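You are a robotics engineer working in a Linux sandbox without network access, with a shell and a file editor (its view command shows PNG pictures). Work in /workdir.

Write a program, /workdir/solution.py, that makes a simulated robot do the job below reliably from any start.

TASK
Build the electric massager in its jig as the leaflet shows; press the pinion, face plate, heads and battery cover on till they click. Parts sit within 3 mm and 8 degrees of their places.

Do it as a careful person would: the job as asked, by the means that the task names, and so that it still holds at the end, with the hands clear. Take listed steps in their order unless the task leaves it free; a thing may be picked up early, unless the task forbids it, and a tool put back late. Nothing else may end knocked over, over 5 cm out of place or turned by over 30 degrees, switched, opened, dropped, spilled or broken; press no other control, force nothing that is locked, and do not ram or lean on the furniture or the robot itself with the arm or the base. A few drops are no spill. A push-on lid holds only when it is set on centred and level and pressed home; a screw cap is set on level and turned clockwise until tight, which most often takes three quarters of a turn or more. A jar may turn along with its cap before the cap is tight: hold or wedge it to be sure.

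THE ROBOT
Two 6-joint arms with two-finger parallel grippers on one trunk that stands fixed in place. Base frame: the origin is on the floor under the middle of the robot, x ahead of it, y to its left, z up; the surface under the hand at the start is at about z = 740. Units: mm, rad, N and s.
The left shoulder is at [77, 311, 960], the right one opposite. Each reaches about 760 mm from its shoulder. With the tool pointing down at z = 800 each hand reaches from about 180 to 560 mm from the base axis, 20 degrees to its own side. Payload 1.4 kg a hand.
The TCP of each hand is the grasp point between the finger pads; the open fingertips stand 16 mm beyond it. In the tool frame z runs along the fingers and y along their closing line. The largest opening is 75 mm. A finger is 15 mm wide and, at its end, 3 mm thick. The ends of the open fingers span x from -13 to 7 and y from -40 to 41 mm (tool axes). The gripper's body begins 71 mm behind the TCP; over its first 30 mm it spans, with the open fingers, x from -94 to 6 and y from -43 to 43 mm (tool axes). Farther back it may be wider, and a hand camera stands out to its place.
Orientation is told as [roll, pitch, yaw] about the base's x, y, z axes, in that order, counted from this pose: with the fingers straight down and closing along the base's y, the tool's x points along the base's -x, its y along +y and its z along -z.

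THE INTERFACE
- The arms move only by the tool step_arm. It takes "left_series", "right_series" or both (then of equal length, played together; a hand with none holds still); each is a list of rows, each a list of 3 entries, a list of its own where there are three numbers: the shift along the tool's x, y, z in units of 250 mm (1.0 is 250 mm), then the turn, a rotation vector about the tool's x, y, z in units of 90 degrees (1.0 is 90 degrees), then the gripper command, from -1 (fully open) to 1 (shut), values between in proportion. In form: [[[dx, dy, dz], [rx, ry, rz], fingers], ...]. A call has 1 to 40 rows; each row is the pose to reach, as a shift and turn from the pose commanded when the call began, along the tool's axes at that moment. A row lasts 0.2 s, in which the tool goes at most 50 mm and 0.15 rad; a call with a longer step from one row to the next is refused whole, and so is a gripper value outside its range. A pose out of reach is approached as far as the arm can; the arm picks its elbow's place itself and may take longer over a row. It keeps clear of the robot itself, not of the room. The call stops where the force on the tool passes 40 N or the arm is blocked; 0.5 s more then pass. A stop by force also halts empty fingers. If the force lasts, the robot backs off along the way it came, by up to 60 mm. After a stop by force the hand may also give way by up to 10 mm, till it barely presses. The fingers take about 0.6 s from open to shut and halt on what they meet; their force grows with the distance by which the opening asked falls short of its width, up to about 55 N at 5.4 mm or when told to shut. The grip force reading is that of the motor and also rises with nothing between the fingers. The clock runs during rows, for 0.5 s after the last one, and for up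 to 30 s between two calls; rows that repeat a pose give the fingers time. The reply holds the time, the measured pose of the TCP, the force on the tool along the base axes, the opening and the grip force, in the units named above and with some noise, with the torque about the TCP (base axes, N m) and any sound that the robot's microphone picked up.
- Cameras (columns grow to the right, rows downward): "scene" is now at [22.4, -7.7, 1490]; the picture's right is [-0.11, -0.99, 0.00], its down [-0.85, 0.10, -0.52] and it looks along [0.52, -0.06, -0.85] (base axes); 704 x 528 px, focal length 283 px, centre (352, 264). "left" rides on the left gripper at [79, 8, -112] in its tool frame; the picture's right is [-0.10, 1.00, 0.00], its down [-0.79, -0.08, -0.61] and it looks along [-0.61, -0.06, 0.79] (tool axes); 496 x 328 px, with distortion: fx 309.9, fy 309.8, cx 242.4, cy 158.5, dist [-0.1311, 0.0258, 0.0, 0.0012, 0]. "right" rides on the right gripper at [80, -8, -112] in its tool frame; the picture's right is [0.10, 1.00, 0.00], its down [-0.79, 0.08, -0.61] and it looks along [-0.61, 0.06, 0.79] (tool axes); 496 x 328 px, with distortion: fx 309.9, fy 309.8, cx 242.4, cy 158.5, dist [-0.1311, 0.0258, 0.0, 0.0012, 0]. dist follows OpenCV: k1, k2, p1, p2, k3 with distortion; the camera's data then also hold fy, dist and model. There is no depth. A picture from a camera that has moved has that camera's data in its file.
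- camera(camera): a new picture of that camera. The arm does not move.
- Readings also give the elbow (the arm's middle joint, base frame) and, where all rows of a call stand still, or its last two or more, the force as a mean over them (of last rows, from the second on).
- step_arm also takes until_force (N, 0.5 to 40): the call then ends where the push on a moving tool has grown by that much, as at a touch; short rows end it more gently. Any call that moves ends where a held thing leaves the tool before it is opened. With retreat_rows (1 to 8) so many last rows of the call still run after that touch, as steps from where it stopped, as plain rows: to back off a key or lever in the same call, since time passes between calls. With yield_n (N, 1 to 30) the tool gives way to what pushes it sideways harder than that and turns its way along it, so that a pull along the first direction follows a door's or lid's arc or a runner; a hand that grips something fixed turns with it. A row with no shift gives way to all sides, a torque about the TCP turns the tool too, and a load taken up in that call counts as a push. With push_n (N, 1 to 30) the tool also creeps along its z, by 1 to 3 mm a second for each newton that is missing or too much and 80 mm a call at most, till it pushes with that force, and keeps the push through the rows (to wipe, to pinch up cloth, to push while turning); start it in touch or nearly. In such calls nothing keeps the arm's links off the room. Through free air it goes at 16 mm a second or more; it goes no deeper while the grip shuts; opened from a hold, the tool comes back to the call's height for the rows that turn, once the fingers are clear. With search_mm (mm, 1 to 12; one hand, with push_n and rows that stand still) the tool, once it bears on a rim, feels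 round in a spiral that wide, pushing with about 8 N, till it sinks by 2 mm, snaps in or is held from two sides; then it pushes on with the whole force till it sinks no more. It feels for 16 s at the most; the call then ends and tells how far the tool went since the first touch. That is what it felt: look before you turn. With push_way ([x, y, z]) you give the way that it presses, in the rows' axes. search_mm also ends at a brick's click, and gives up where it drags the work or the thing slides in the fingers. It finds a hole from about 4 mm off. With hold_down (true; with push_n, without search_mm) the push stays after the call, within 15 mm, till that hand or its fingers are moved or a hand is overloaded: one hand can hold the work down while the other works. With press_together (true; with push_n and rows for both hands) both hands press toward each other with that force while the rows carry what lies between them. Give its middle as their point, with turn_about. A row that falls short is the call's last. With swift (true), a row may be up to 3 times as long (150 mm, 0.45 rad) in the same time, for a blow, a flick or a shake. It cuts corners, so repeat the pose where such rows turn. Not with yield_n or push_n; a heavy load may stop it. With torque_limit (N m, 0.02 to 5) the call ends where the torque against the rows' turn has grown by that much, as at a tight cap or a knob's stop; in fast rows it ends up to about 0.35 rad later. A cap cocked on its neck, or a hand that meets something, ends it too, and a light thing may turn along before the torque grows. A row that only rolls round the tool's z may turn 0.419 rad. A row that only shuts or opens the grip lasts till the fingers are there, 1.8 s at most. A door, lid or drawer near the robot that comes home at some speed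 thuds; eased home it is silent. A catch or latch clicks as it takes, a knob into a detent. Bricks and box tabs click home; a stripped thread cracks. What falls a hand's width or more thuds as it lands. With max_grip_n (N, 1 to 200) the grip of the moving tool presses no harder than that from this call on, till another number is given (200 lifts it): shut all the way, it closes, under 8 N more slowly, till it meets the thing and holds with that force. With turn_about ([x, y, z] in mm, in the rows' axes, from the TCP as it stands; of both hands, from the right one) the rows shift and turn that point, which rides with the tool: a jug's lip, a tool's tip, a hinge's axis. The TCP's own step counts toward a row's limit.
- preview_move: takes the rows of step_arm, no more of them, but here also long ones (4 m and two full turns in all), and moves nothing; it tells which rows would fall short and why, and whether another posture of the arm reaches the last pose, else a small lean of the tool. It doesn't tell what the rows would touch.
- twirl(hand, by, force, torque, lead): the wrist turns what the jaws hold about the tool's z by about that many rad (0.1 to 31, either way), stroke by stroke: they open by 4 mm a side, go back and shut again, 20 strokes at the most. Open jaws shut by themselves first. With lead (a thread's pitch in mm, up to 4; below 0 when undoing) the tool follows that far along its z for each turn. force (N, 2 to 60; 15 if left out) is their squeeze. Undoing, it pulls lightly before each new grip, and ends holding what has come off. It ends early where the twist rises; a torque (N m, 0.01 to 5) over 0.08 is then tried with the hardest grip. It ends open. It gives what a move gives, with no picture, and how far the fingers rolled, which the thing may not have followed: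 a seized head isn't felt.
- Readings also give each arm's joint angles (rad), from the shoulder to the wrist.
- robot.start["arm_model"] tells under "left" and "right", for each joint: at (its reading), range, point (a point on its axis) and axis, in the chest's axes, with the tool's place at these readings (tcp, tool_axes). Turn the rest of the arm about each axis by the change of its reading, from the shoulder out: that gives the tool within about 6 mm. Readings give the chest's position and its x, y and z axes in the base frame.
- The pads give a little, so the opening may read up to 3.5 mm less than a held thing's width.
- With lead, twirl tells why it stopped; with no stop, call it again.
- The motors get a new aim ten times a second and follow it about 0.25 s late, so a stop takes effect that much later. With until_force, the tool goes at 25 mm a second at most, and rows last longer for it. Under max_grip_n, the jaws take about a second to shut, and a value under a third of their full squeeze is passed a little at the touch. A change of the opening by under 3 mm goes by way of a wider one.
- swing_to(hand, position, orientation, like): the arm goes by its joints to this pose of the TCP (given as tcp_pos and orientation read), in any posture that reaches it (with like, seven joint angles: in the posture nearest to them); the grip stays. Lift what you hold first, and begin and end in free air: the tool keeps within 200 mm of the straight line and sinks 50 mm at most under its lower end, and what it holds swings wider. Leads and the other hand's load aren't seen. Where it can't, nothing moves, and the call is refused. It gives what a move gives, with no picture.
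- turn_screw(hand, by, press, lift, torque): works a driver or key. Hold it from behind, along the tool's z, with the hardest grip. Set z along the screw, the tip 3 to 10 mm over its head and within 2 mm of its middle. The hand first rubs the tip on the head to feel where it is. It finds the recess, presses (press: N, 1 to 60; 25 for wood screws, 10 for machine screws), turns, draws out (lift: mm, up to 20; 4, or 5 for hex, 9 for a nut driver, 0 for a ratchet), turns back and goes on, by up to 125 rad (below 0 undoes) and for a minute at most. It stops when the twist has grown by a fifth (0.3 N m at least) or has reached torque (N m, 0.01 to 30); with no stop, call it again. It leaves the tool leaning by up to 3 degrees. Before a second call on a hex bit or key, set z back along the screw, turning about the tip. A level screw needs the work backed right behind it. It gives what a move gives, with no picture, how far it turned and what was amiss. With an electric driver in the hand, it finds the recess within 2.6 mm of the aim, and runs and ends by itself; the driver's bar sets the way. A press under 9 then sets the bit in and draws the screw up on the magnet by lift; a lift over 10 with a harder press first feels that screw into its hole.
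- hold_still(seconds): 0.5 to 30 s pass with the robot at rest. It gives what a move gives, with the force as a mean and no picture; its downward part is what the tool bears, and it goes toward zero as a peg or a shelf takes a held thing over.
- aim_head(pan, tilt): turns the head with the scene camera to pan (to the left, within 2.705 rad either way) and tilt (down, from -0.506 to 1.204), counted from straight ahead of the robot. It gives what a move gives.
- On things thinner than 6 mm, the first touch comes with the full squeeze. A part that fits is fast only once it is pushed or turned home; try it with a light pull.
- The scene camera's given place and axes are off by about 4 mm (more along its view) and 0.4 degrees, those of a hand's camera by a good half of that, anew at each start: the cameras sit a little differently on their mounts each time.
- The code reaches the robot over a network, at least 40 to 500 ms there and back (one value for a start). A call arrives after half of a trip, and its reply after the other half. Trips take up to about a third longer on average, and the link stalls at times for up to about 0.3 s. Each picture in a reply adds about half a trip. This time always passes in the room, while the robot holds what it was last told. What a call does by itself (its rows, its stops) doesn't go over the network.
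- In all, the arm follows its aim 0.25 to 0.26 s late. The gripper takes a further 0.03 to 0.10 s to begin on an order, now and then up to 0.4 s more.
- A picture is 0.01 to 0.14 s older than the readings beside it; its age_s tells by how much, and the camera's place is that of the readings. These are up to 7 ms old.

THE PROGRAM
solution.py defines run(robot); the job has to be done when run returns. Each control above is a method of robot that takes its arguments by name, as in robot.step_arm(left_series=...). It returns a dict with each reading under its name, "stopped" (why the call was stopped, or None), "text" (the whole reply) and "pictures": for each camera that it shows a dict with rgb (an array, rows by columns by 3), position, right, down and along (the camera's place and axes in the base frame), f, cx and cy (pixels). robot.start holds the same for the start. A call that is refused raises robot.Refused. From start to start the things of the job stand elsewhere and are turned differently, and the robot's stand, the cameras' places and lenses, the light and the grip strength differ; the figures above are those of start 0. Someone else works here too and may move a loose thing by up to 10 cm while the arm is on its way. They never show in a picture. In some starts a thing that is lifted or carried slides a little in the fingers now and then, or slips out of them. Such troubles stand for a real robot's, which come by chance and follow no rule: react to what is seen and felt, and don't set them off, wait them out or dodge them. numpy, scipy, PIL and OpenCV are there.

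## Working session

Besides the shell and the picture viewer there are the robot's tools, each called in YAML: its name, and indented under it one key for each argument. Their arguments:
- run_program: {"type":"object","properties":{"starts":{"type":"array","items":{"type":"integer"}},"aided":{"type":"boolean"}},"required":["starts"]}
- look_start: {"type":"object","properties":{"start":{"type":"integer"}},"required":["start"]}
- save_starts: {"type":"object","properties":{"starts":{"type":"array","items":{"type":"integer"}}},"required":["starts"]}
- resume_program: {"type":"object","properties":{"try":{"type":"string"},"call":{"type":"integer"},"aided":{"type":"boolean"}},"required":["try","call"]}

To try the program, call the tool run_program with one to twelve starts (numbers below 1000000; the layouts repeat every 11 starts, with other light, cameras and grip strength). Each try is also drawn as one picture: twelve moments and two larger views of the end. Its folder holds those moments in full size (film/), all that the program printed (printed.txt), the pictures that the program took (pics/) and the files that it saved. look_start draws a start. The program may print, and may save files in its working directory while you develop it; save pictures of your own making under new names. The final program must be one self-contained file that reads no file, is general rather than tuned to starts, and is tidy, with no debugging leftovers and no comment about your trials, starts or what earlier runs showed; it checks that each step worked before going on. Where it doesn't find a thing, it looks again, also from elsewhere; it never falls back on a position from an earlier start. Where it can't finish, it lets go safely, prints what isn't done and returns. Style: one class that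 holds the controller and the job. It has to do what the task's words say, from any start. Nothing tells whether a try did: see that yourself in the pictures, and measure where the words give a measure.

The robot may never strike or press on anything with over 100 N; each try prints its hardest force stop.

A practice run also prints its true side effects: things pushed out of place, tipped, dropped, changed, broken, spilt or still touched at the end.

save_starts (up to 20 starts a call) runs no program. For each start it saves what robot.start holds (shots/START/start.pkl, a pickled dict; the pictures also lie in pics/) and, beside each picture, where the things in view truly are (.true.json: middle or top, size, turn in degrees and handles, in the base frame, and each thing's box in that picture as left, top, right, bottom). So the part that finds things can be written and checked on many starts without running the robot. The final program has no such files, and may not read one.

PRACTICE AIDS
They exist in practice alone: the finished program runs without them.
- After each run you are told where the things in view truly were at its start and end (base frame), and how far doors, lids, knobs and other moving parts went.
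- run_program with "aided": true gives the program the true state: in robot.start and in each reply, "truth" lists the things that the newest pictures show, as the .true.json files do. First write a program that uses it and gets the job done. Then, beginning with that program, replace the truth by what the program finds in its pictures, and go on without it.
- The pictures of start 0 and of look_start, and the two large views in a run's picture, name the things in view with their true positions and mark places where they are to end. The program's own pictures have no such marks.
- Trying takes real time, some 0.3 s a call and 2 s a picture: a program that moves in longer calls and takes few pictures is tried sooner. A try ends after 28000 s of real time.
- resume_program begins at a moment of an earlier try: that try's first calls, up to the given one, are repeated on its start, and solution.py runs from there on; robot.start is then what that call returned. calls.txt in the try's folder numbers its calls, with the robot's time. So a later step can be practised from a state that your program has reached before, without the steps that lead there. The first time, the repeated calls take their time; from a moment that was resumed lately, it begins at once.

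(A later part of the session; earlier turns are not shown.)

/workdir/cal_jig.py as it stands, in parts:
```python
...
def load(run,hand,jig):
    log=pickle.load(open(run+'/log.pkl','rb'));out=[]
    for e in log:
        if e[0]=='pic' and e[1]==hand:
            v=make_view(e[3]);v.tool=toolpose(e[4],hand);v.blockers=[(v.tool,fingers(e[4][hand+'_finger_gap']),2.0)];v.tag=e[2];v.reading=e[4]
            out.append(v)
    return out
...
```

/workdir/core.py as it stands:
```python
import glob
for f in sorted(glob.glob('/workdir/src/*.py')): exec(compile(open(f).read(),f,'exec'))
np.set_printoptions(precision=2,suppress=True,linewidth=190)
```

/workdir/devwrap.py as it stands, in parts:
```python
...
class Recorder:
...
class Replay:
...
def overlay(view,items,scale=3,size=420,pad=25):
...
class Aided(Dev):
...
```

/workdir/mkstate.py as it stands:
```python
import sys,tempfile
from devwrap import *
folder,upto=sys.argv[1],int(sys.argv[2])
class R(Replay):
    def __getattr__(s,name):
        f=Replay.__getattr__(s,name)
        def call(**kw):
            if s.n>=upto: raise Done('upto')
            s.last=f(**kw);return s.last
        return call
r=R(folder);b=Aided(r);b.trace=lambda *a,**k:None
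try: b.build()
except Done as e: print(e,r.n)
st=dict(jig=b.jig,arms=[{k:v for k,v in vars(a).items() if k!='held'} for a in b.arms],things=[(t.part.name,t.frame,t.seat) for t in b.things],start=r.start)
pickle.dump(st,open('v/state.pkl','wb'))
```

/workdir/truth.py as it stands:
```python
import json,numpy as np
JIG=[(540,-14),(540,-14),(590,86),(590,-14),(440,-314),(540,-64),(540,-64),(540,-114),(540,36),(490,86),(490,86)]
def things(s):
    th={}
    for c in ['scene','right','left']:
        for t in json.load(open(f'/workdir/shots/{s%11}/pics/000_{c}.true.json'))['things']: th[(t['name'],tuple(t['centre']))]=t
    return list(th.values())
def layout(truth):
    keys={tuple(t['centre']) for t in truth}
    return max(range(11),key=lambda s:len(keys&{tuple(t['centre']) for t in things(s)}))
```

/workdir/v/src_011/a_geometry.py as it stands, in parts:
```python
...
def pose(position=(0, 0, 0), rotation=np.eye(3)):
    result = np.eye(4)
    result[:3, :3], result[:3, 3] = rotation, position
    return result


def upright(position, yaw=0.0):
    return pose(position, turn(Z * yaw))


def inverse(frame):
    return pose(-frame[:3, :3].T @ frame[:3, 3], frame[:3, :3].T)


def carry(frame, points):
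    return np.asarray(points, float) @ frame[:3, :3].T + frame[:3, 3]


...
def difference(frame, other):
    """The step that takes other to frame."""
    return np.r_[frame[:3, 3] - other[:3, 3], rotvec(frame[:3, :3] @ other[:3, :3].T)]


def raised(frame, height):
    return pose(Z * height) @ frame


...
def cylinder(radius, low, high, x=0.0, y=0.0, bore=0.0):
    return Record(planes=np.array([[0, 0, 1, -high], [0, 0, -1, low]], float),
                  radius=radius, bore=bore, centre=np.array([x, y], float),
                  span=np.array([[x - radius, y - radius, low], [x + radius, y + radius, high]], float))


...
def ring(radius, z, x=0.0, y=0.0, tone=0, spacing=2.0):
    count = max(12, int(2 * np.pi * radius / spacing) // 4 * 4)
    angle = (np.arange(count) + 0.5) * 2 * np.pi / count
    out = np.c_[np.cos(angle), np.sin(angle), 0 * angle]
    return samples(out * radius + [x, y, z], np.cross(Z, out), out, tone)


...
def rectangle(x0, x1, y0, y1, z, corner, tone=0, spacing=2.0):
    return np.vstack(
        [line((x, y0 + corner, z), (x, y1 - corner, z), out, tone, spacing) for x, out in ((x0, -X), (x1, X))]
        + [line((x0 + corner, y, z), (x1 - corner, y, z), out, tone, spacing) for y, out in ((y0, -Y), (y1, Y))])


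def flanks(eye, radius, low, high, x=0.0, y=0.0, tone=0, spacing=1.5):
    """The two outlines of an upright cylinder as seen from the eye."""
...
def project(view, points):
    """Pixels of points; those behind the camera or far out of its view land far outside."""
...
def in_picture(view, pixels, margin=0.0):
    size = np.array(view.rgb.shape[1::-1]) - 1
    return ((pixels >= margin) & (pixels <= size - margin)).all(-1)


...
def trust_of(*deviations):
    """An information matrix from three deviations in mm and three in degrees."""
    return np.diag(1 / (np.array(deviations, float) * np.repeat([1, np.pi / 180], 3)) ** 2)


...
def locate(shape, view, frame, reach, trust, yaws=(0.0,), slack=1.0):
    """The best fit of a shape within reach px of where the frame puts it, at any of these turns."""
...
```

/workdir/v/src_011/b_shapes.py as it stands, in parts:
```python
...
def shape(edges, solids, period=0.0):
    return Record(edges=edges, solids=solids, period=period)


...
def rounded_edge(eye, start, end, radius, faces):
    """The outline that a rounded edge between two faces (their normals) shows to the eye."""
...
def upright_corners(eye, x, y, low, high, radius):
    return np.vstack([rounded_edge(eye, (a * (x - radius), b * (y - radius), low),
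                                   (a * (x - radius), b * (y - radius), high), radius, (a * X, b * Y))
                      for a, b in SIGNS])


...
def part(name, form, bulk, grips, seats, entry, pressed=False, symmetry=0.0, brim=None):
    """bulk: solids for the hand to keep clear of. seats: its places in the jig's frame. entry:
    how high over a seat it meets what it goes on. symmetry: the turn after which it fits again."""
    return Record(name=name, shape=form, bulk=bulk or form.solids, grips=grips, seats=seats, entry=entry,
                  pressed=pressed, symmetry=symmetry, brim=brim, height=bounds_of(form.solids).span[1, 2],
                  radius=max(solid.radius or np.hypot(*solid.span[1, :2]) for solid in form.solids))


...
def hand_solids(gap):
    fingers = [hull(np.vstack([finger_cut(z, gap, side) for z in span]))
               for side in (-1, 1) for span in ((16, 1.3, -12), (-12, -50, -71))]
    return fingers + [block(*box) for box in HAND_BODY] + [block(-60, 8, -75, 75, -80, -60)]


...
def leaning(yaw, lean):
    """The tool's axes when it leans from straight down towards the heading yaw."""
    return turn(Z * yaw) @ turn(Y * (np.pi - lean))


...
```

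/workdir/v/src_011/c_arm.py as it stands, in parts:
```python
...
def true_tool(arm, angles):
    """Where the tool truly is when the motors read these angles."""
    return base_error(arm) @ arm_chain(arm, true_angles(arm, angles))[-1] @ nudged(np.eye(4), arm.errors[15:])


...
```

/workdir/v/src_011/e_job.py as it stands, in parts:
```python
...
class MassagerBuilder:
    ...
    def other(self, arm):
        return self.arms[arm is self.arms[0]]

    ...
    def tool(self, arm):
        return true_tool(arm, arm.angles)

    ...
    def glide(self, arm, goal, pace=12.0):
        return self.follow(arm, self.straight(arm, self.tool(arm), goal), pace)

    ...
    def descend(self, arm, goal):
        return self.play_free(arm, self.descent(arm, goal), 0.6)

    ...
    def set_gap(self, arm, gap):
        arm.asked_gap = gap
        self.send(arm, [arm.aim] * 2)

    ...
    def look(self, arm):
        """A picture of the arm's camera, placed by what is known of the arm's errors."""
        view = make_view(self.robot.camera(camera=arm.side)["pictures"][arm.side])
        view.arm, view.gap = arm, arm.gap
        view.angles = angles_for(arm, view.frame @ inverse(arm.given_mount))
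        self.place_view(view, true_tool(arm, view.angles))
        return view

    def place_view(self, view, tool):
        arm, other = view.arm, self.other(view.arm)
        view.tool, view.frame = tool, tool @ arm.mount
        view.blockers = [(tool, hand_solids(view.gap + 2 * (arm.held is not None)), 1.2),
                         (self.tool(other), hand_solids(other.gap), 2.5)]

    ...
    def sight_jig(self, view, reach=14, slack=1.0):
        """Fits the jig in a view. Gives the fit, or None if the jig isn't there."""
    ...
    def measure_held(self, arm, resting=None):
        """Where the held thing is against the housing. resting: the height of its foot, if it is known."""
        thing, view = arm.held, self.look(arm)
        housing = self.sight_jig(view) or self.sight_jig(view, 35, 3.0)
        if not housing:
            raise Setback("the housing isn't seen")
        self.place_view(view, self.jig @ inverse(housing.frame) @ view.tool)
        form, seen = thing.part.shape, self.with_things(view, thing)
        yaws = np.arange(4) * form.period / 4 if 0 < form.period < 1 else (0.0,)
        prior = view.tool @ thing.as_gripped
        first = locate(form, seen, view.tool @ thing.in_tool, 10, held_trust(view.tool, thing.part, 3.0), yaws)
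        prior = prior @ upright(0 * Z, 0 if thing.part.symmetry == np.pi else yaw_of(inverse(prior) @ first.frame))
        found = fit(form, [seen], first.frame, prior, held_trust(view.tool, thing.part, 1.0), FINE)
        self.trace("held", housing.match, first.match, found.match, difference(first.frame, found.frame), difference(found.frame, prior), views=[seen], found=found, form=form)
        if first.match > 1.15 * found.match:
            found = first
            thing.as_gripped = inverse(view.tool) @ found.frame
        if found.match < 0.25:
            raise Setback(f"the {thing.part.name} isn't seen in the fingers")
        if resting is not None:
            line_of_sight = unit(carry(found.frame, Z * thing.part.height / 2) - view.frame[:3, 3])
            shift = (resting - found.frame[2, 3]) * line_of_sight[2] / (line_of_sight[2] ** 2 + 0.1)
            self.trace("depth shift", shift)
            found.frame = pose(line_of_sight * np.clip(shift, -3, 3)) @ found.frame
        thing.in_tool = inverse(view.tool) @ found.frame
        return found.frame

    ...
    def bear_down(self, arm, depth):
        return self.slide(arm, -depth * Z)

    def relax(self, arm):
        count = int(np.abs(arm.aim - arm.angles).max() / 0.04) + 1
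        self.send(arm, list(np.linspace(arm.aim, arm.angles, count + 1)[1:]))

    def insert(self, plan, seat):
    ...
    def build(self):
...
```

resume_program:
  try: "011_start13"
  call: 409
  aided: true

```text
start 13: the program ran to its end; ended at 955 s after 27 calls; force stops 0; side effects: none; picture: runs/013_start13/film.png
truly, at the start (base frame, mm): small motor middle [524.0, 223.0, 760.0], turned -76.0 degrees; nylon gear middle [736.0, 376.0, 753.0], turned 104.0 degrees; nylon gear middle [587.0, 309.0, 753.0], turned 170.0 degrees; nylon gear middle [385.0, 62.0, 753.0], turned -16.0 degrees; nylon gear middle [441.0, 270.0, 753.0], turned -8.0 degrees; battery pack middle [509.0, -53.0, 749.0], turned -65.0 degrees; switch module middle [650.0, 485.0, 749.0], turned 12.0 degrees; face plate middle [650.0, -94.0, 749.0], turned 134.0 degrees; massage head middle [382.0, -15.0, 752.0], turned -8.0 degrees; massage head middle [546.0, -152.0, 752.0], turned 136.0 degrees; massage head middle [479.0, -120.0, 752.0], turned 33.0 degrees; massage head middle [464.0, 4.0, 752.0], turned 166.0 degrees; battery cover middle [496.0, -286.0, 751.0], turned 23.0 degrees
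truly, at the end (base frame, mm): nylon gear middle [572.0, 132.0, 800.0], turned 55.0 degrees; face plate middle [590.0, 114.0, 806.0], turned -180.0 degrees; massage head middle [608.0, 96.0, 818.0], turned 7.0 degrees; massage head middle [572.0, 96.0, 818.0], turned 157.0 degrees; massage head middle [572.0, 132.0, 818.0], turned 76.0 degrees; massage head middle [608.0, 132.0, 818.0], turned -162.0 degrees; battery cover middle [590.0, 37.0, 789.0], turned 90.0 degrees; massager housing middle [590.0, 86.0, 775.0], turned -90.0 degrees; leaflet middle [892.0, 176.0, 873.0], turned -93.0 degrees
gap 52.9 snap
lifted [(' cover', 791.0), (' plate', 806.0), ('e head', 818.0), ('ousing', 775.0)] pop
None
pressed None
None
gap 24.5 None
lifted [(' cover', 789.0), (' plate', 806.0), ('e head', 818.0), ('e head', 825.0), ('n gear', 807.0), ('ousing', 775.0), ('ousing', 776.0)] None
None
pressed None
None
```

```bash
cd /workdir
python3 mkstate.py runs/011_start13 386 && cat > solution.py <<'E'
import sys;sys.path.insert(0,'/workdir')
from devwrap import *
def run(robot):
    st=pickle.load(open('/workdir/v/state.pkl','rb'));r=Recorder(robot);now=robot.start;r.start=st['start']
    b=Aided(r);b.jig=st['jig']
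    for a,d in zip(b.arms,st['arms']): vars(a).update(d)
    b.things=[Record(part=[p for p in LEAFLET_ORDER if p.name==n][0],frame=f,seat=s,relays=0) for n,f,s in st['things']]
    nr=b.note_reply
    def note(reply):
        nr(reply)
        if 'heard' in reply: print('HEARD',r.n,reply['heard'],reply['left_contact_force'])
    b.note_reply=note
    arm=b.arms[0];b.set_gap(arm,0)
    for name,p in (('knob',(0,0,74.6)),('rim',(0,-40,63.4)),('h1',(-18,-18,88)),('h2',(18,-18,88))):
        axes=leaning(0,0.6);g=pose(carry(b.jig,p)-axes@FINGER_APEX,axes)
        b.glide(arm,raised(g,130-p[2]))
        for k in range(2):
            v=b.look(arm);h=b.sight_jig(v,25,2.0);b.place_view(v,b.jig@inverse(h.frame)@v.tool)
            off=v.tool@inverse(b.tool(arm));b.descend(arm,inverse(off)@raised(g,12 if k==0 else 2))
        out=[]
        for k in range(5):
            b.bear_down(arm,8);out.append((difference(off@b.tool(arm),g)[:3].round(1).tolist(),b.reply['left_contact_force'][2]))
        print(name,r.n,out[0],out[-1]);b.relax(arm);b.glide(arm,raised(b.tool(arm),45))
E
```

```text
upto 386
```

resume_program:
  try: "011_start13"
  call: 386
  aided: true

```text
start 13: the program crashed; ended at 850 s after 3 calls; force stops 0; side effects: none; picture: runs/014_start13/film.png
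truly, at the start (base frame, mm): small motor middle [524.0, 223.0, 760.0], turned -76.0 degrees; nylon gear middle [736.0, 376.0, 753.0], turned 104.0 degrees; nylon gear middle [587.0, 309.0, 753.0], turned 170.0 degrees; nylon gear middle [385.0, 62.0, 753.0], turned -16.0 degrees; nylon gear middle [441.0, 270.0, 753.0], turned -8.0 degrees; battery pack middle [509.0, -53.0, 749.0], turned -65.0 degrees; switch module middle [650.0, 485.0, 749.0], turned 12.0 degrees; face plate middle [650.0, -94.0, 749.0], turned 134.0 degrees; massage head middle [382.0, -15.0, 752.0], turned -8.0 degrees; massage head middle [546.0, -152.0, 752.0], turned 136.0 degrees; massage head middle [479.0, -120.0, 752.0], turned 33.0 degrees; massage head middle [464.0, 4.0, 752.0], turned 166.0 degrees; battery cover middle [496.0, -286.0, 751.0], turned 23.0 degrees
truly, at the end (base frame, mm): battery pack middle [591.0, 48.0, 787.0], turned 89.0 degrees; switch module middle [591.0, 25.0, 787.0], turned 90.0 degrees; face plate middle [591.0, 115.0, 805.0], turned -180.0 degrees; massage head middle [608.0, 96.0, 818.0], turned 7.0 degrees; massage head middle [572.0, 96.0, 818.0], turned 157.0 degrees; massage head middle [572.0, 132.0, 818.0], turned 75.0 degrees; massage head middle [608.0, 132.0, 818.0], turned -162.0 degrees; battery cover middle [496.0, -286.0, 751.0], turned 23.0 degrees; massager housing middle [590.0, 86.0, 775.0], turned -90.0 degrees; leaflet middle [892.0, 176.0, 873.0], turned -93.0 degrees
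Traceback (most recent call last):
  File "solution.py", line 18, in run
    v=b.look(arm);h=b.sight_jig(v,25,2.0);b.place_view(v,b.jig@inverse(h.frame)@v.tool)
                                                                       ^^^^^^^
AttributeError: 'NoneType' object has no attribute 'frame'
```

```bash
cd /workdir && cat runs/014_start13/trace.txt 2>/dev/null | cut -c1-250; ls runs/014_start13/pics; sed -i 's/h=b.sight_jig(v,25,2.0);b.place_view(v,b.jig@inverse(h.frame)@v.tool)/h=b.sight_jig(v,12,1.0);print(h and (round(h.match,2),difference(h.frame,b.jig)[:3]));h and b.place_view(v,b.jig@inverse(h.frame)@v.tool)/; s/raised(g,130-p\[2\])/raised(g,110-p[2])/' solution.py
```

```text
438_left.json
438_left.png
441_left.json
441_left.png
```

resume_program:
  try: "011_start13"
  call: 386
  aided: true

```text
start 13: the program ran to its end; ended at 934 s after 49 calls; force stops 0; side effects: none; picture: runs/015_start13/film.png
truly, at the start (base frame, mm): small motor middle [524.0, 223.0, 760.0], turned -76.0 degrees; nylon gear middle [736.0, 376.0, 753.0], turned 104.0 degrees; nylon gear middle [587.0, 309.0, 753.0], turned 170.0 degrees; nylon gear middle [385.0, 62.0, 753.0], turned -16.0 degrees; nylon gear middle [441.0, 270.0, 753.0], turned -8.0 degrees; battery pack middle [509.0, -53.0, 749.0], turned -65.0 degrees; switch module middle [650.0, 485.0, 749.0], turned 12.0 degrees; face plate middle [650.0, -94.0, 749.0], turned 134.0 degrees; massage head middle [382.0, -15.0, 752.0], turned -8.0 degrees; massage head middle [546.0, -152.0, 752.0], turned 136.0 degrees; massage head middle [479.0, -120.0, 752.0], turned 33.0 degrees; massage head middle [464.0, 4.0, 752.0], turned 166.0 degrees; battery cover middle [496.0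, -286.0, 751.0], turned 23.0 degrees
truly, at the end (base frame, mm): battery pack middle [591.0, 49.0, 787.0], turned 89.0 degrees; switch module middle [591.0, 25.0, 787.0], turned 90.0 degrees; face plate middle [591.0, 114.0, 806.0], turned -179.0 degrees; massage head middle [609.0, 96.0, 818.0], turned 1.0 degrees; massage head middle [573.0, 96.0, 818.0], turned 156.0 degrees; massage head middle [572.0, 132.0, 818.0], turned 75.0 degrees; massage head middle [608.0, 132.0, 818.0], turned -162.0 degrees; battery cover middle [496.0, -286.0, 751.0], turned 23.0 degrees; massager housing middle [590.0, 86.0, 775.0], turned -90.0 degrees; leaflet middle [892.0, 176.0, 873.0], turned -93.0 degrees
(0.76, array([1.5 , 2.04, 1.5 ]))
(0.7, array([-0.66, -0.3 ,  1.19]))
HEARD 7 snap [-2.2, 0.5, 3.5]
knob 11 ([0.8, -0.3, -1.3], 3.5) ([14.8, -2.4, -13.1], 7.2)
(0.69, array([ 0.48, -1.82,  1.15]))
(0.69, array([ 0.23, -1.46,  1.16]))
rim 23 ([0.3, -0.4, -0.9], 3.9) ([9.5, -2.9, -2.4], 8.3)
(0.75, array([1.43, 1.5 , 1.49]))
(0.71, array([ 0.07, -0.87,  1.12]))
h1 35 ([4.1, 0.2, 0.1], 3.8) ([16.5, -5.5, -8.6], 7.5)
None
(0.83, array([ 0.41, -1.54,  1.09]))
h2 47 ([3.6, -1.0, 0.2], 3.7) ([18.4, -6.8, -12.4], 4.3)
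```

```bash
cd /workdir
cat > mkviews.py <<'E'
# replays a run with the code it ran with; stores every hand view with its calibrated frame and truth
import sys,glob
from devwrap import *
def grab(folder):
    class R(Replay):
        def __getattr__(s,name):
            f=Replay.__getattr__(s,name)
            def call(**kw): s.last=f(**kw);return s.last
            return call
    r=R(folder);b=Aided(r);b.trace=lambda *a,**k:None;out=[];look=b.look
    def mylook(arm):
        v=look(arm);out.append(dict(n=r.n,side=arm.side,angles=v.angles,gap=v.gap,rgb=v.rgb.astype(np.uint8),focal=v.focal,centre=v.centre,lens=v.lens,truth=r.last['truth'],
            held=arm.held and arm.held.part.name,other=(b.other(arm).angles.copy(),b.other(arm).gap),caller=sys._getframe(1).f_code.co_name,
            seated=[(t.part.name,t.frame) for t in b.things if t.seat is not None]));return v
    b.look=mylook
    try: b.build()
    except Exception as e: print(folder,repr(e)[:60],r.n)
    for d in out:
        a=b.arms[d['side']=='right'];d['tool']=true_tool(a,d['angles']);d['mount']=a.mount;d['jig']=b.jig;d['other']=(true_tool(b.other(a),d['other'][0]),d['other'][1])
    return out
for f in sys.argv[1:]: pickle.dump(grab(f),open('v/views_'+f.split('start')[1]+'.pkl','wb'))
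E
(python3 mkviews.py runs/011_start{12,13,14,15,16} & python3 mkviews.py runs/011_start{17,18,19,20,21,22}; wait) 2>&1 | tail; du -sh v/views_*.pkl | head -3
cat > dv.py <<'E'
from devwrap import *
def load(s):
    out=[]
    for d in pickle.load(open(f'/workdir/v/views_{s}.pkl','rb')):
        v=Record(**d);v.start=s;v.raw=v.rgb;v.frame=v.tool@v.mount;out.append(v)
    return out
def ready(v):
    w=Record(**vars(v));w.rgb=v.raw.astype(np.float32);w.smooth=cv2.GaussianBlur(w.rgb,(0,0),0.7)
    w.blockers=[(v.tool,hand_solids(v.gap),1.2),(v.other[0],hand_solids(v.other[1]),2.5)];return w
def sheet(ims,cols,path='/workdir/v/m.png'):
    h=max(i.shape[0] for i in ims);w=max(i.shape[1] for i in ims);rows=-(-len(ims)//cols);o=np.zeros((rows*h,cols*w,3),np.uint8)
    for k,i in enumerate(ims): o[k//cols*h:k//cols*h+i.shape[0],k%cols*w:k%cols*w+i.shape[1]]=i
    cv2.imwrite(path,o)
E
cat > an14.py <<'E'
from dv import *
ims=[]
for s in range(12,23):
    vs=[v for v in load(s) if v.caller=='search']
    print(s,len(vs),end='; ')
    for v in vs[:2]: ims.append(v.raw[::-1,::-1,::-1])
sheet(ims[:20],4)
E
python3 an14.py
```

```text
done
FAILED face plate
runs/011_start15 Setback('the right arm was stopped on its way') 17
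FAILED head
FAILED battery
done
done
FAILED gear
FAILED battery
FAILED battery cover
64M	v/views_12.pkl
66M	v/views_13.pkl
35M	v/views_14.pkl
12 32; 13 13; 14 12; 15 0; 16 30; 17 6; 18 9; 19 4; 20 31; 21 19; 22 33; 
```

View /workdir/v/m.png

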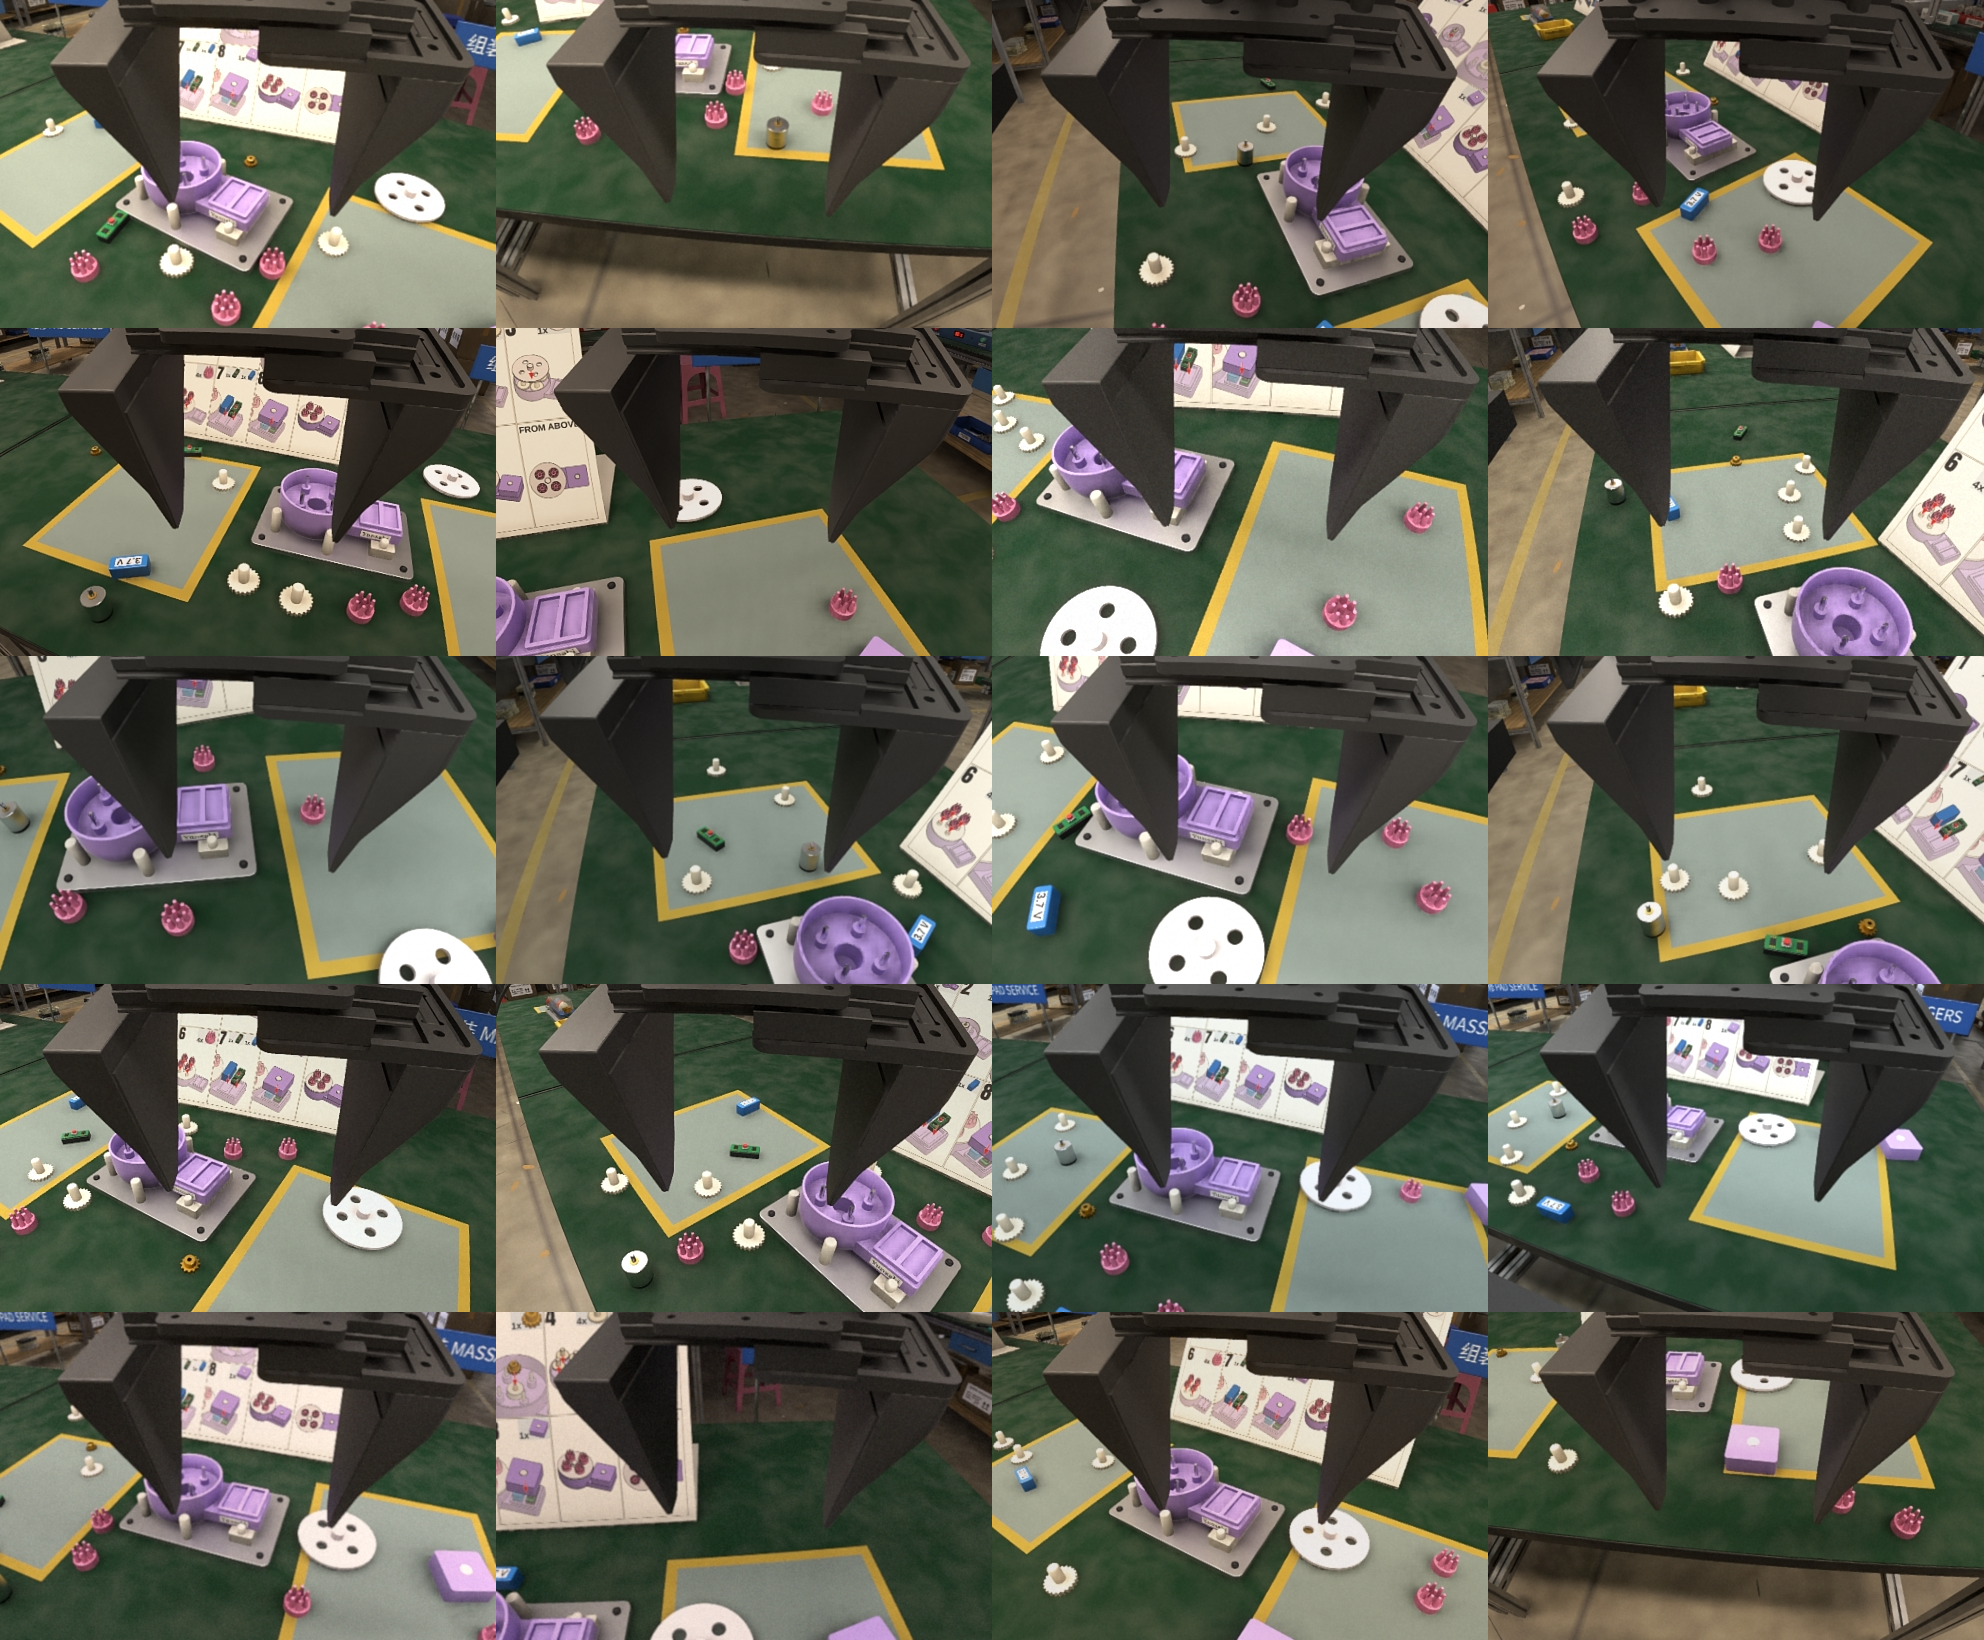

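```bash
cd /workdir && for s in 13 17 19; do awk '/PLAN switch True/{f=1} /PLAN battery/{f=0} f' runs/011_start$s/trace.txt | grep -E "PLAN|align|lowered|urged|depth" | sed 's/^ *[0-9]* t[0-9]* //' | cut -c1-62 | paste -sd' ' | sed 's/align/\nalign/g; s/lowered/L/g; s/urged/U/g; s/depth shift/ds/g' | sed -E 's/(\[[-0-9. ]+\]) \[[-0-9. ]*\]?/\1/g'; done; python3 - <<'E'
import sys;sys.path.insert(0,'/workdir')
import truth as T,numpy as np
for s in range(11):
    th=T.things(s);L=[t for t in th if t['name']=='leaflet']
    if not L: continue
    L=L[0];a=np.radians(L['yaw']+90);R=np.array([[np.cos(a),np.sin(a)],[-np.sin(a),np.cos(a)]])
    rel=sorted([(tuple((R@(np.array(t['centre'][:2])-L['centre'][:2])).round().astype(int).tolist()),t['name'][-6:]) for t in th if t['name']!='leaflet'],key=lambda r:-r[0][0])[:3]
    print(s,T.JIG[s],L['centre'],L['size'],L['yaw'],L['tilt'],rel)
print({t['name'] for s in range(11) for t in T.things(s)})
E
```

```text
PLAN switch True left 16 40.0 [1.0 1.0] 2.4 [411.1 4 
align [1.9 0.51 26.1 -0.62 -0.09 0.82]  
align [1.2 0.89 9.6 -0.47 -0.08 -0.45]  L [2.6 -2.2 3.9 -0.15 -0.58 -0.03]   U [4.2 -2.8 4.1 -0.28 -0.98 -0.07]   ds -0.59  
align [2.9 -3.1 4.8 -0.37 -0.86 -0.23]  L [2.6 -3.4 4.9 -0.37 -0.86 -0.23]   U [3.8 -4.1 4.9 -0.60 -1.1 -0.18]   ds -0.13  
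align [3.6 -4.4 5.0 -0.34 -1.5 -0.30]  L [2.4 -3.1 4.6 -0.20 -0.65 -0.03]   U [3.9 -4.2 4.6 -0.52 -1.0 0.06]   ds -0.78  
align [4.2 -3.5 4.7 -0.85 -0.80 0.05]  L [2.7 -2.2 5.2 -0.31 -0.70 -0.08]   U [4.5 -3.0 5.0 -0.54 -1.2 0.04]   ds -0.45  
align [4.0 -3.5 4.9 0.46 -0.98 0.15]  L [2.6 -3.2 4.9 -0.19 -0.70 0.05]   U [4.2 -4.8 4.9 -0.42 -1.2 0.04]   ds -0.23  
align [4.1 -4.4 4.9 -1.2 -1.6 -0.35]  L [2.5 -2.8 4.5 -0.38 -0.58 -0.03]   U [3.0 -3.2 4.6 -0.42 -0.70 -0.13]   ds -0.71  
align [3.4 -3.1 4.8 -0.54 -0.73 0.34]  L [1.9 -2.7 5.0 -0.21 -0.52 -0.26]   U [4.1 -3.7 4.8 -0.50 -1.1 0.05]   ds -0.70  
align [4.2 -3.9 4.8 -0.54 -1.2 -0.19]  L [2.3 -3.3 4.9 -0.26 -0.69 -0.21]   U [4.6 -4.4 4.9 -0.58 -1.3 -0.16]   ds -0.65  
align [3.8 -4.4 4.8 -0.42 -1.3 -0.40]  L [1.2 -0.37 3.8 0.11 -0.42 0.13]   U [1.6 -0.33 0.15 0.20 -0.48 0.21]  
PLAN switch True right 42 40.0 [0.96 1.0] 2.3 [460.0 
align [3.4 0.82 23.6 -0.40 -0.17 0.35]  
align [1.3 -1.8 6.4 0.23 -0.11 -0.31]  
align [1.3 -2.2 8.8 -0.31 0.06 -0.21]  
align [-0.09 -0.38 7.7 -0.11 -0.10 -0.21]  L [0.92 0.49 3.8 0.17 -0.25 0.07]   U [1.2 0.58 3.5 0.17 -0.38 0.08]   ds -1.5  
align [1.1 -0.16 4.5 0.22 -0.30 -0.03]  L [0.88 0.22 4.7 0.18 -0.03 -0.15]   U [1.1 0.45 4.4 0.29 -0.04 -0.21]   ds -1.7  
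align [1.1 -0.00 4.5 0.16 -0.06 -0.21]  L [0.78 0.32 4.6 -0.01 0.00 -0.17]   U [0.31 0.71 0.59 0.11 0.08 -0.22]  
PLAN switch True left 16 40.0 [1.0 0.99] 2.3 [540.0  
align [-0.39 0.31 25.1 -0.25 0.12 0.72]  
align [1.4 0.50 10.3 -0.51 0.11 -0.66]  L [2.9 -1.0 4.3 -0.52 -0.44 0.26]   U [3.9 -1.8 4.0 -0.67 -0.72 0.28]   ds -1.7  
align [1.2 -2.2 4.4 -0.03 -0.76 0.37]  L [1.6 -2.2 4.3 -0.40 -0.38 0.07]   U [3.9 -4.1 4.5 -0.82 -1.1 0.06]   ds -0.85  
align [4.4 -4.8 4.7 -1.7 -1.4 -0.06]  L [1.4 -0.91 3.7 -0.10 -0.47 0.15]   U [2.0 -0.44 0.19 -0.19 -0.64 0.15]  
{'face plate', 'small motor', 'switch module', 'battery cover', 'battery pack', 'nylon gear', 'brass pinion', 'massager housing', 'massage head'}
```

```bash
cd /workdir && cat > refit.py <<'E'
from dv import *
import sys
def box_edges(eye,x,y,low,high,r):
    level=[rounded_edge(eye,m-l,m+l,r,(a*out,b*Z)) for a,b in SIGNS for out,w,l in((X,x-r,(y-2)*Y),(Y,y-r,(x-2)*X)) for m in[a*w*out+((low+high)/2+b*((high-low)/2-r))*Z]]
    return level
def switch(g):
    fixed=np.vstack([rectangle(-g['pw'],g['pw'],-g['pl'],g['pl'],g['pz'],1.5),ring(g['br'],g['bz'],spacing=1.3),rectangle(-g['sw'],g['sw'],-g['sw'],g['sw'],g['sz'],.5,1,1.5)]
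        +[rectangle(-g['cw'],g['cw'],y-g['cl'],y+g['cl'],g['cz'],.5,-1,1.5)[::1] for y in(-g['cy'],g['cy'])])
    foot=rectangle(-g['fw'],g['fw'],-g['fl'],g['fl'],g['fz'],2)
    return shape(lambda eye:np.vstack([fixed,foot,flanks(eye,g['br'],15,17.2,spacing=1),upright_corners(eye,8,21,1,9,g['r'])]),SWITCH.shape.solids,np.pi)
def cover(g):
    fixed=np.vstack([rectangle(-g['tw'],g['tw'],-g['tl'],g['tl'],g['tz'],4),rectangle(-g['fw'],g['fw'],-g['fl'],g['fl'],0,4),ring(g['dr'],g['dz'],spacing=1.2)])
    return shape(lambda eye:np.vstack([fixed,upright_corners(eye,27,28,1,19,g['r'])]),COVER.shape.solids,np.pi)
def battery(g):
    label=rectangle(-g['lw'],g['lw'],-g['ll'],g['ll'],g['lz'],0.5,1)
    return shape(lambda eye:np.vstack([label,upright_corners(eye,9,21,2,16,g['r'])]+box_edges(eye,9,21,0,g['h'],g['r'])),BATTERY.shape.solids,np.pi)
M=dict(switch=(switch,SWITCH,dict(pw=7.6,pl=20.6,pz=11.25,br=2.9,bz=17.6,sw=4,sz=14.2,cw=3.6,cl=3.1,cy=13.1,cz=12.2,fw=7.8,fl=20.8,fz=.2,r=1.0)),
  cover=(cover,COVER,dict(tw=27,tl=28,tz=20.8,fw=27,fl=28,dr=6.45,dz=22.1,r=4)),battery=(battery,BATTERY,dict(lw=5.8,ll=14.25,lz=18.1,r=2,h=18)))
def gather(part,maxd=230):
    items=[]
    for s in range(12,23):
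        got=[]
        for v in load(s):
            for t in v.truth:
                if KIND.get(t['name']) is not part or t['tilt']>3: continue
                f=upright([*t['centre'][:2],t['foot_top_z'][0]],np.radians(t['yaw']));d=np.linalg.norm(f[:3,3]-v.frame[:3,3])
                if d>maxd or (abs(f[2,3]-740)>2 and v.held!=part.name) or not in_picture(v,project(v,f[:3,3]),30): continue
                w=ready(v);w.blockers.append((v.jig,JIG.solids+[cylinder(47,0,90)],0.5)) if not v.held else None
                r=locate(part.shape,w,f,14,trust_of(3,3,3,.7,.7,2))
                if r.match>.45 and r.count>55 and all(np.linalg.norm((inverse(w.frame)@r.frame)[:3,3]-g.local)>8 for g in got): got.append(Record(v=w,frame=r.frame,prior=pose(r.frame[:3,3],f[:3,:3]),local=(inverse(w.frame)@r.frame)[:3,3]))
        items+=got
    return items
if __name__=='__main__':
    make,part,g=M[sys.argv[1]];items=gather(part);print(len(items));tr=trust_of(3,3,3,.7,.7,2)
    def score(form,keep=False):
        R=[fit(form,[i.v],i.frame,i.prior,tr,(1.2,.8,.7)) for i in items]
        if keep:
            for i,r in zip(items,R): i.frame=r.frame
        return np.mean([r.match for r in R])
    print('old',score(part.shape));best=score(make(g),True);print(best)
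    for step in(.3,.3,.15,.1):
        for k in g:
            for sgn in(1,-1):
                moved=False
                while True:
                    h={**g,k:g[k]+sgn*step*(2 if k=='r' else 1)};sc=score(make(h)) if h['r']>0.1 else 0
                    if sc>best+2e-4: g,best,moved=h,sc,True
                    else: break
                if moved: break
        best=score(make(g),True)
    print(sys.argv[1],round(best,3),{k:round(x,2) for k,x in g.items()})
    sheet([overlay(i.v,[(make(g),i.frame)],5,320,6) for i in items[::max(1,len(items)//12)][:12]],6,f'v/m_{sys.argv[1]}.png')
E
(timeout 560 python3 refit.py switch & (timeout 280 python3 refit.py cover; timeout 270 python3 refit.py battery); wait)
```

```text
12
old 0.8067721442701802
0.8067721442701785
cover 0.831 {'tw': 26.85, 'tl': 27.7, 'tz': 20.8, 'fw': 27.15, 'fl': 27.7, 'dr': 6.3, 'dz': 22.1, 'r': 4.8}
14
old 0.635218655943927
0.6380989796253923
switch 0.706 {'pw': 7.6, 'pl': 20.45, 'pz': 11.55, 'br': 3.0, 'bz': 17.75, 'sw': 4.6, 'sz': 14.8, 'cw': 3.6, 'cl': 3.4, 'cy': 13.1, 'cz': 12.2, 'fw': 7.35, 'fl': 20.5, 'fz': 0.2, 'r': 2.2}
24
old 0.7329687718643626
0.7390306639200129
battery 0.755 {'lw': 5.7, 'll': 14.35, 'lz': 18.4, 'r': 1.6, 'h': 18.1}
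```

```bash
cd /workdir && python3 -c "
import cv2,numpy as np
a=[cv2.imread(f'v/m_{k}.png') for k in('switch','cover','battery')]
w=max(i.shape[1] for i in a);cv2.imwrite('v/m.png',np.vstack([np.pad(i,((0,0),(0,w-i.shape[1]),(0,0))) for i in a]))"
```

```text
(no output)
```

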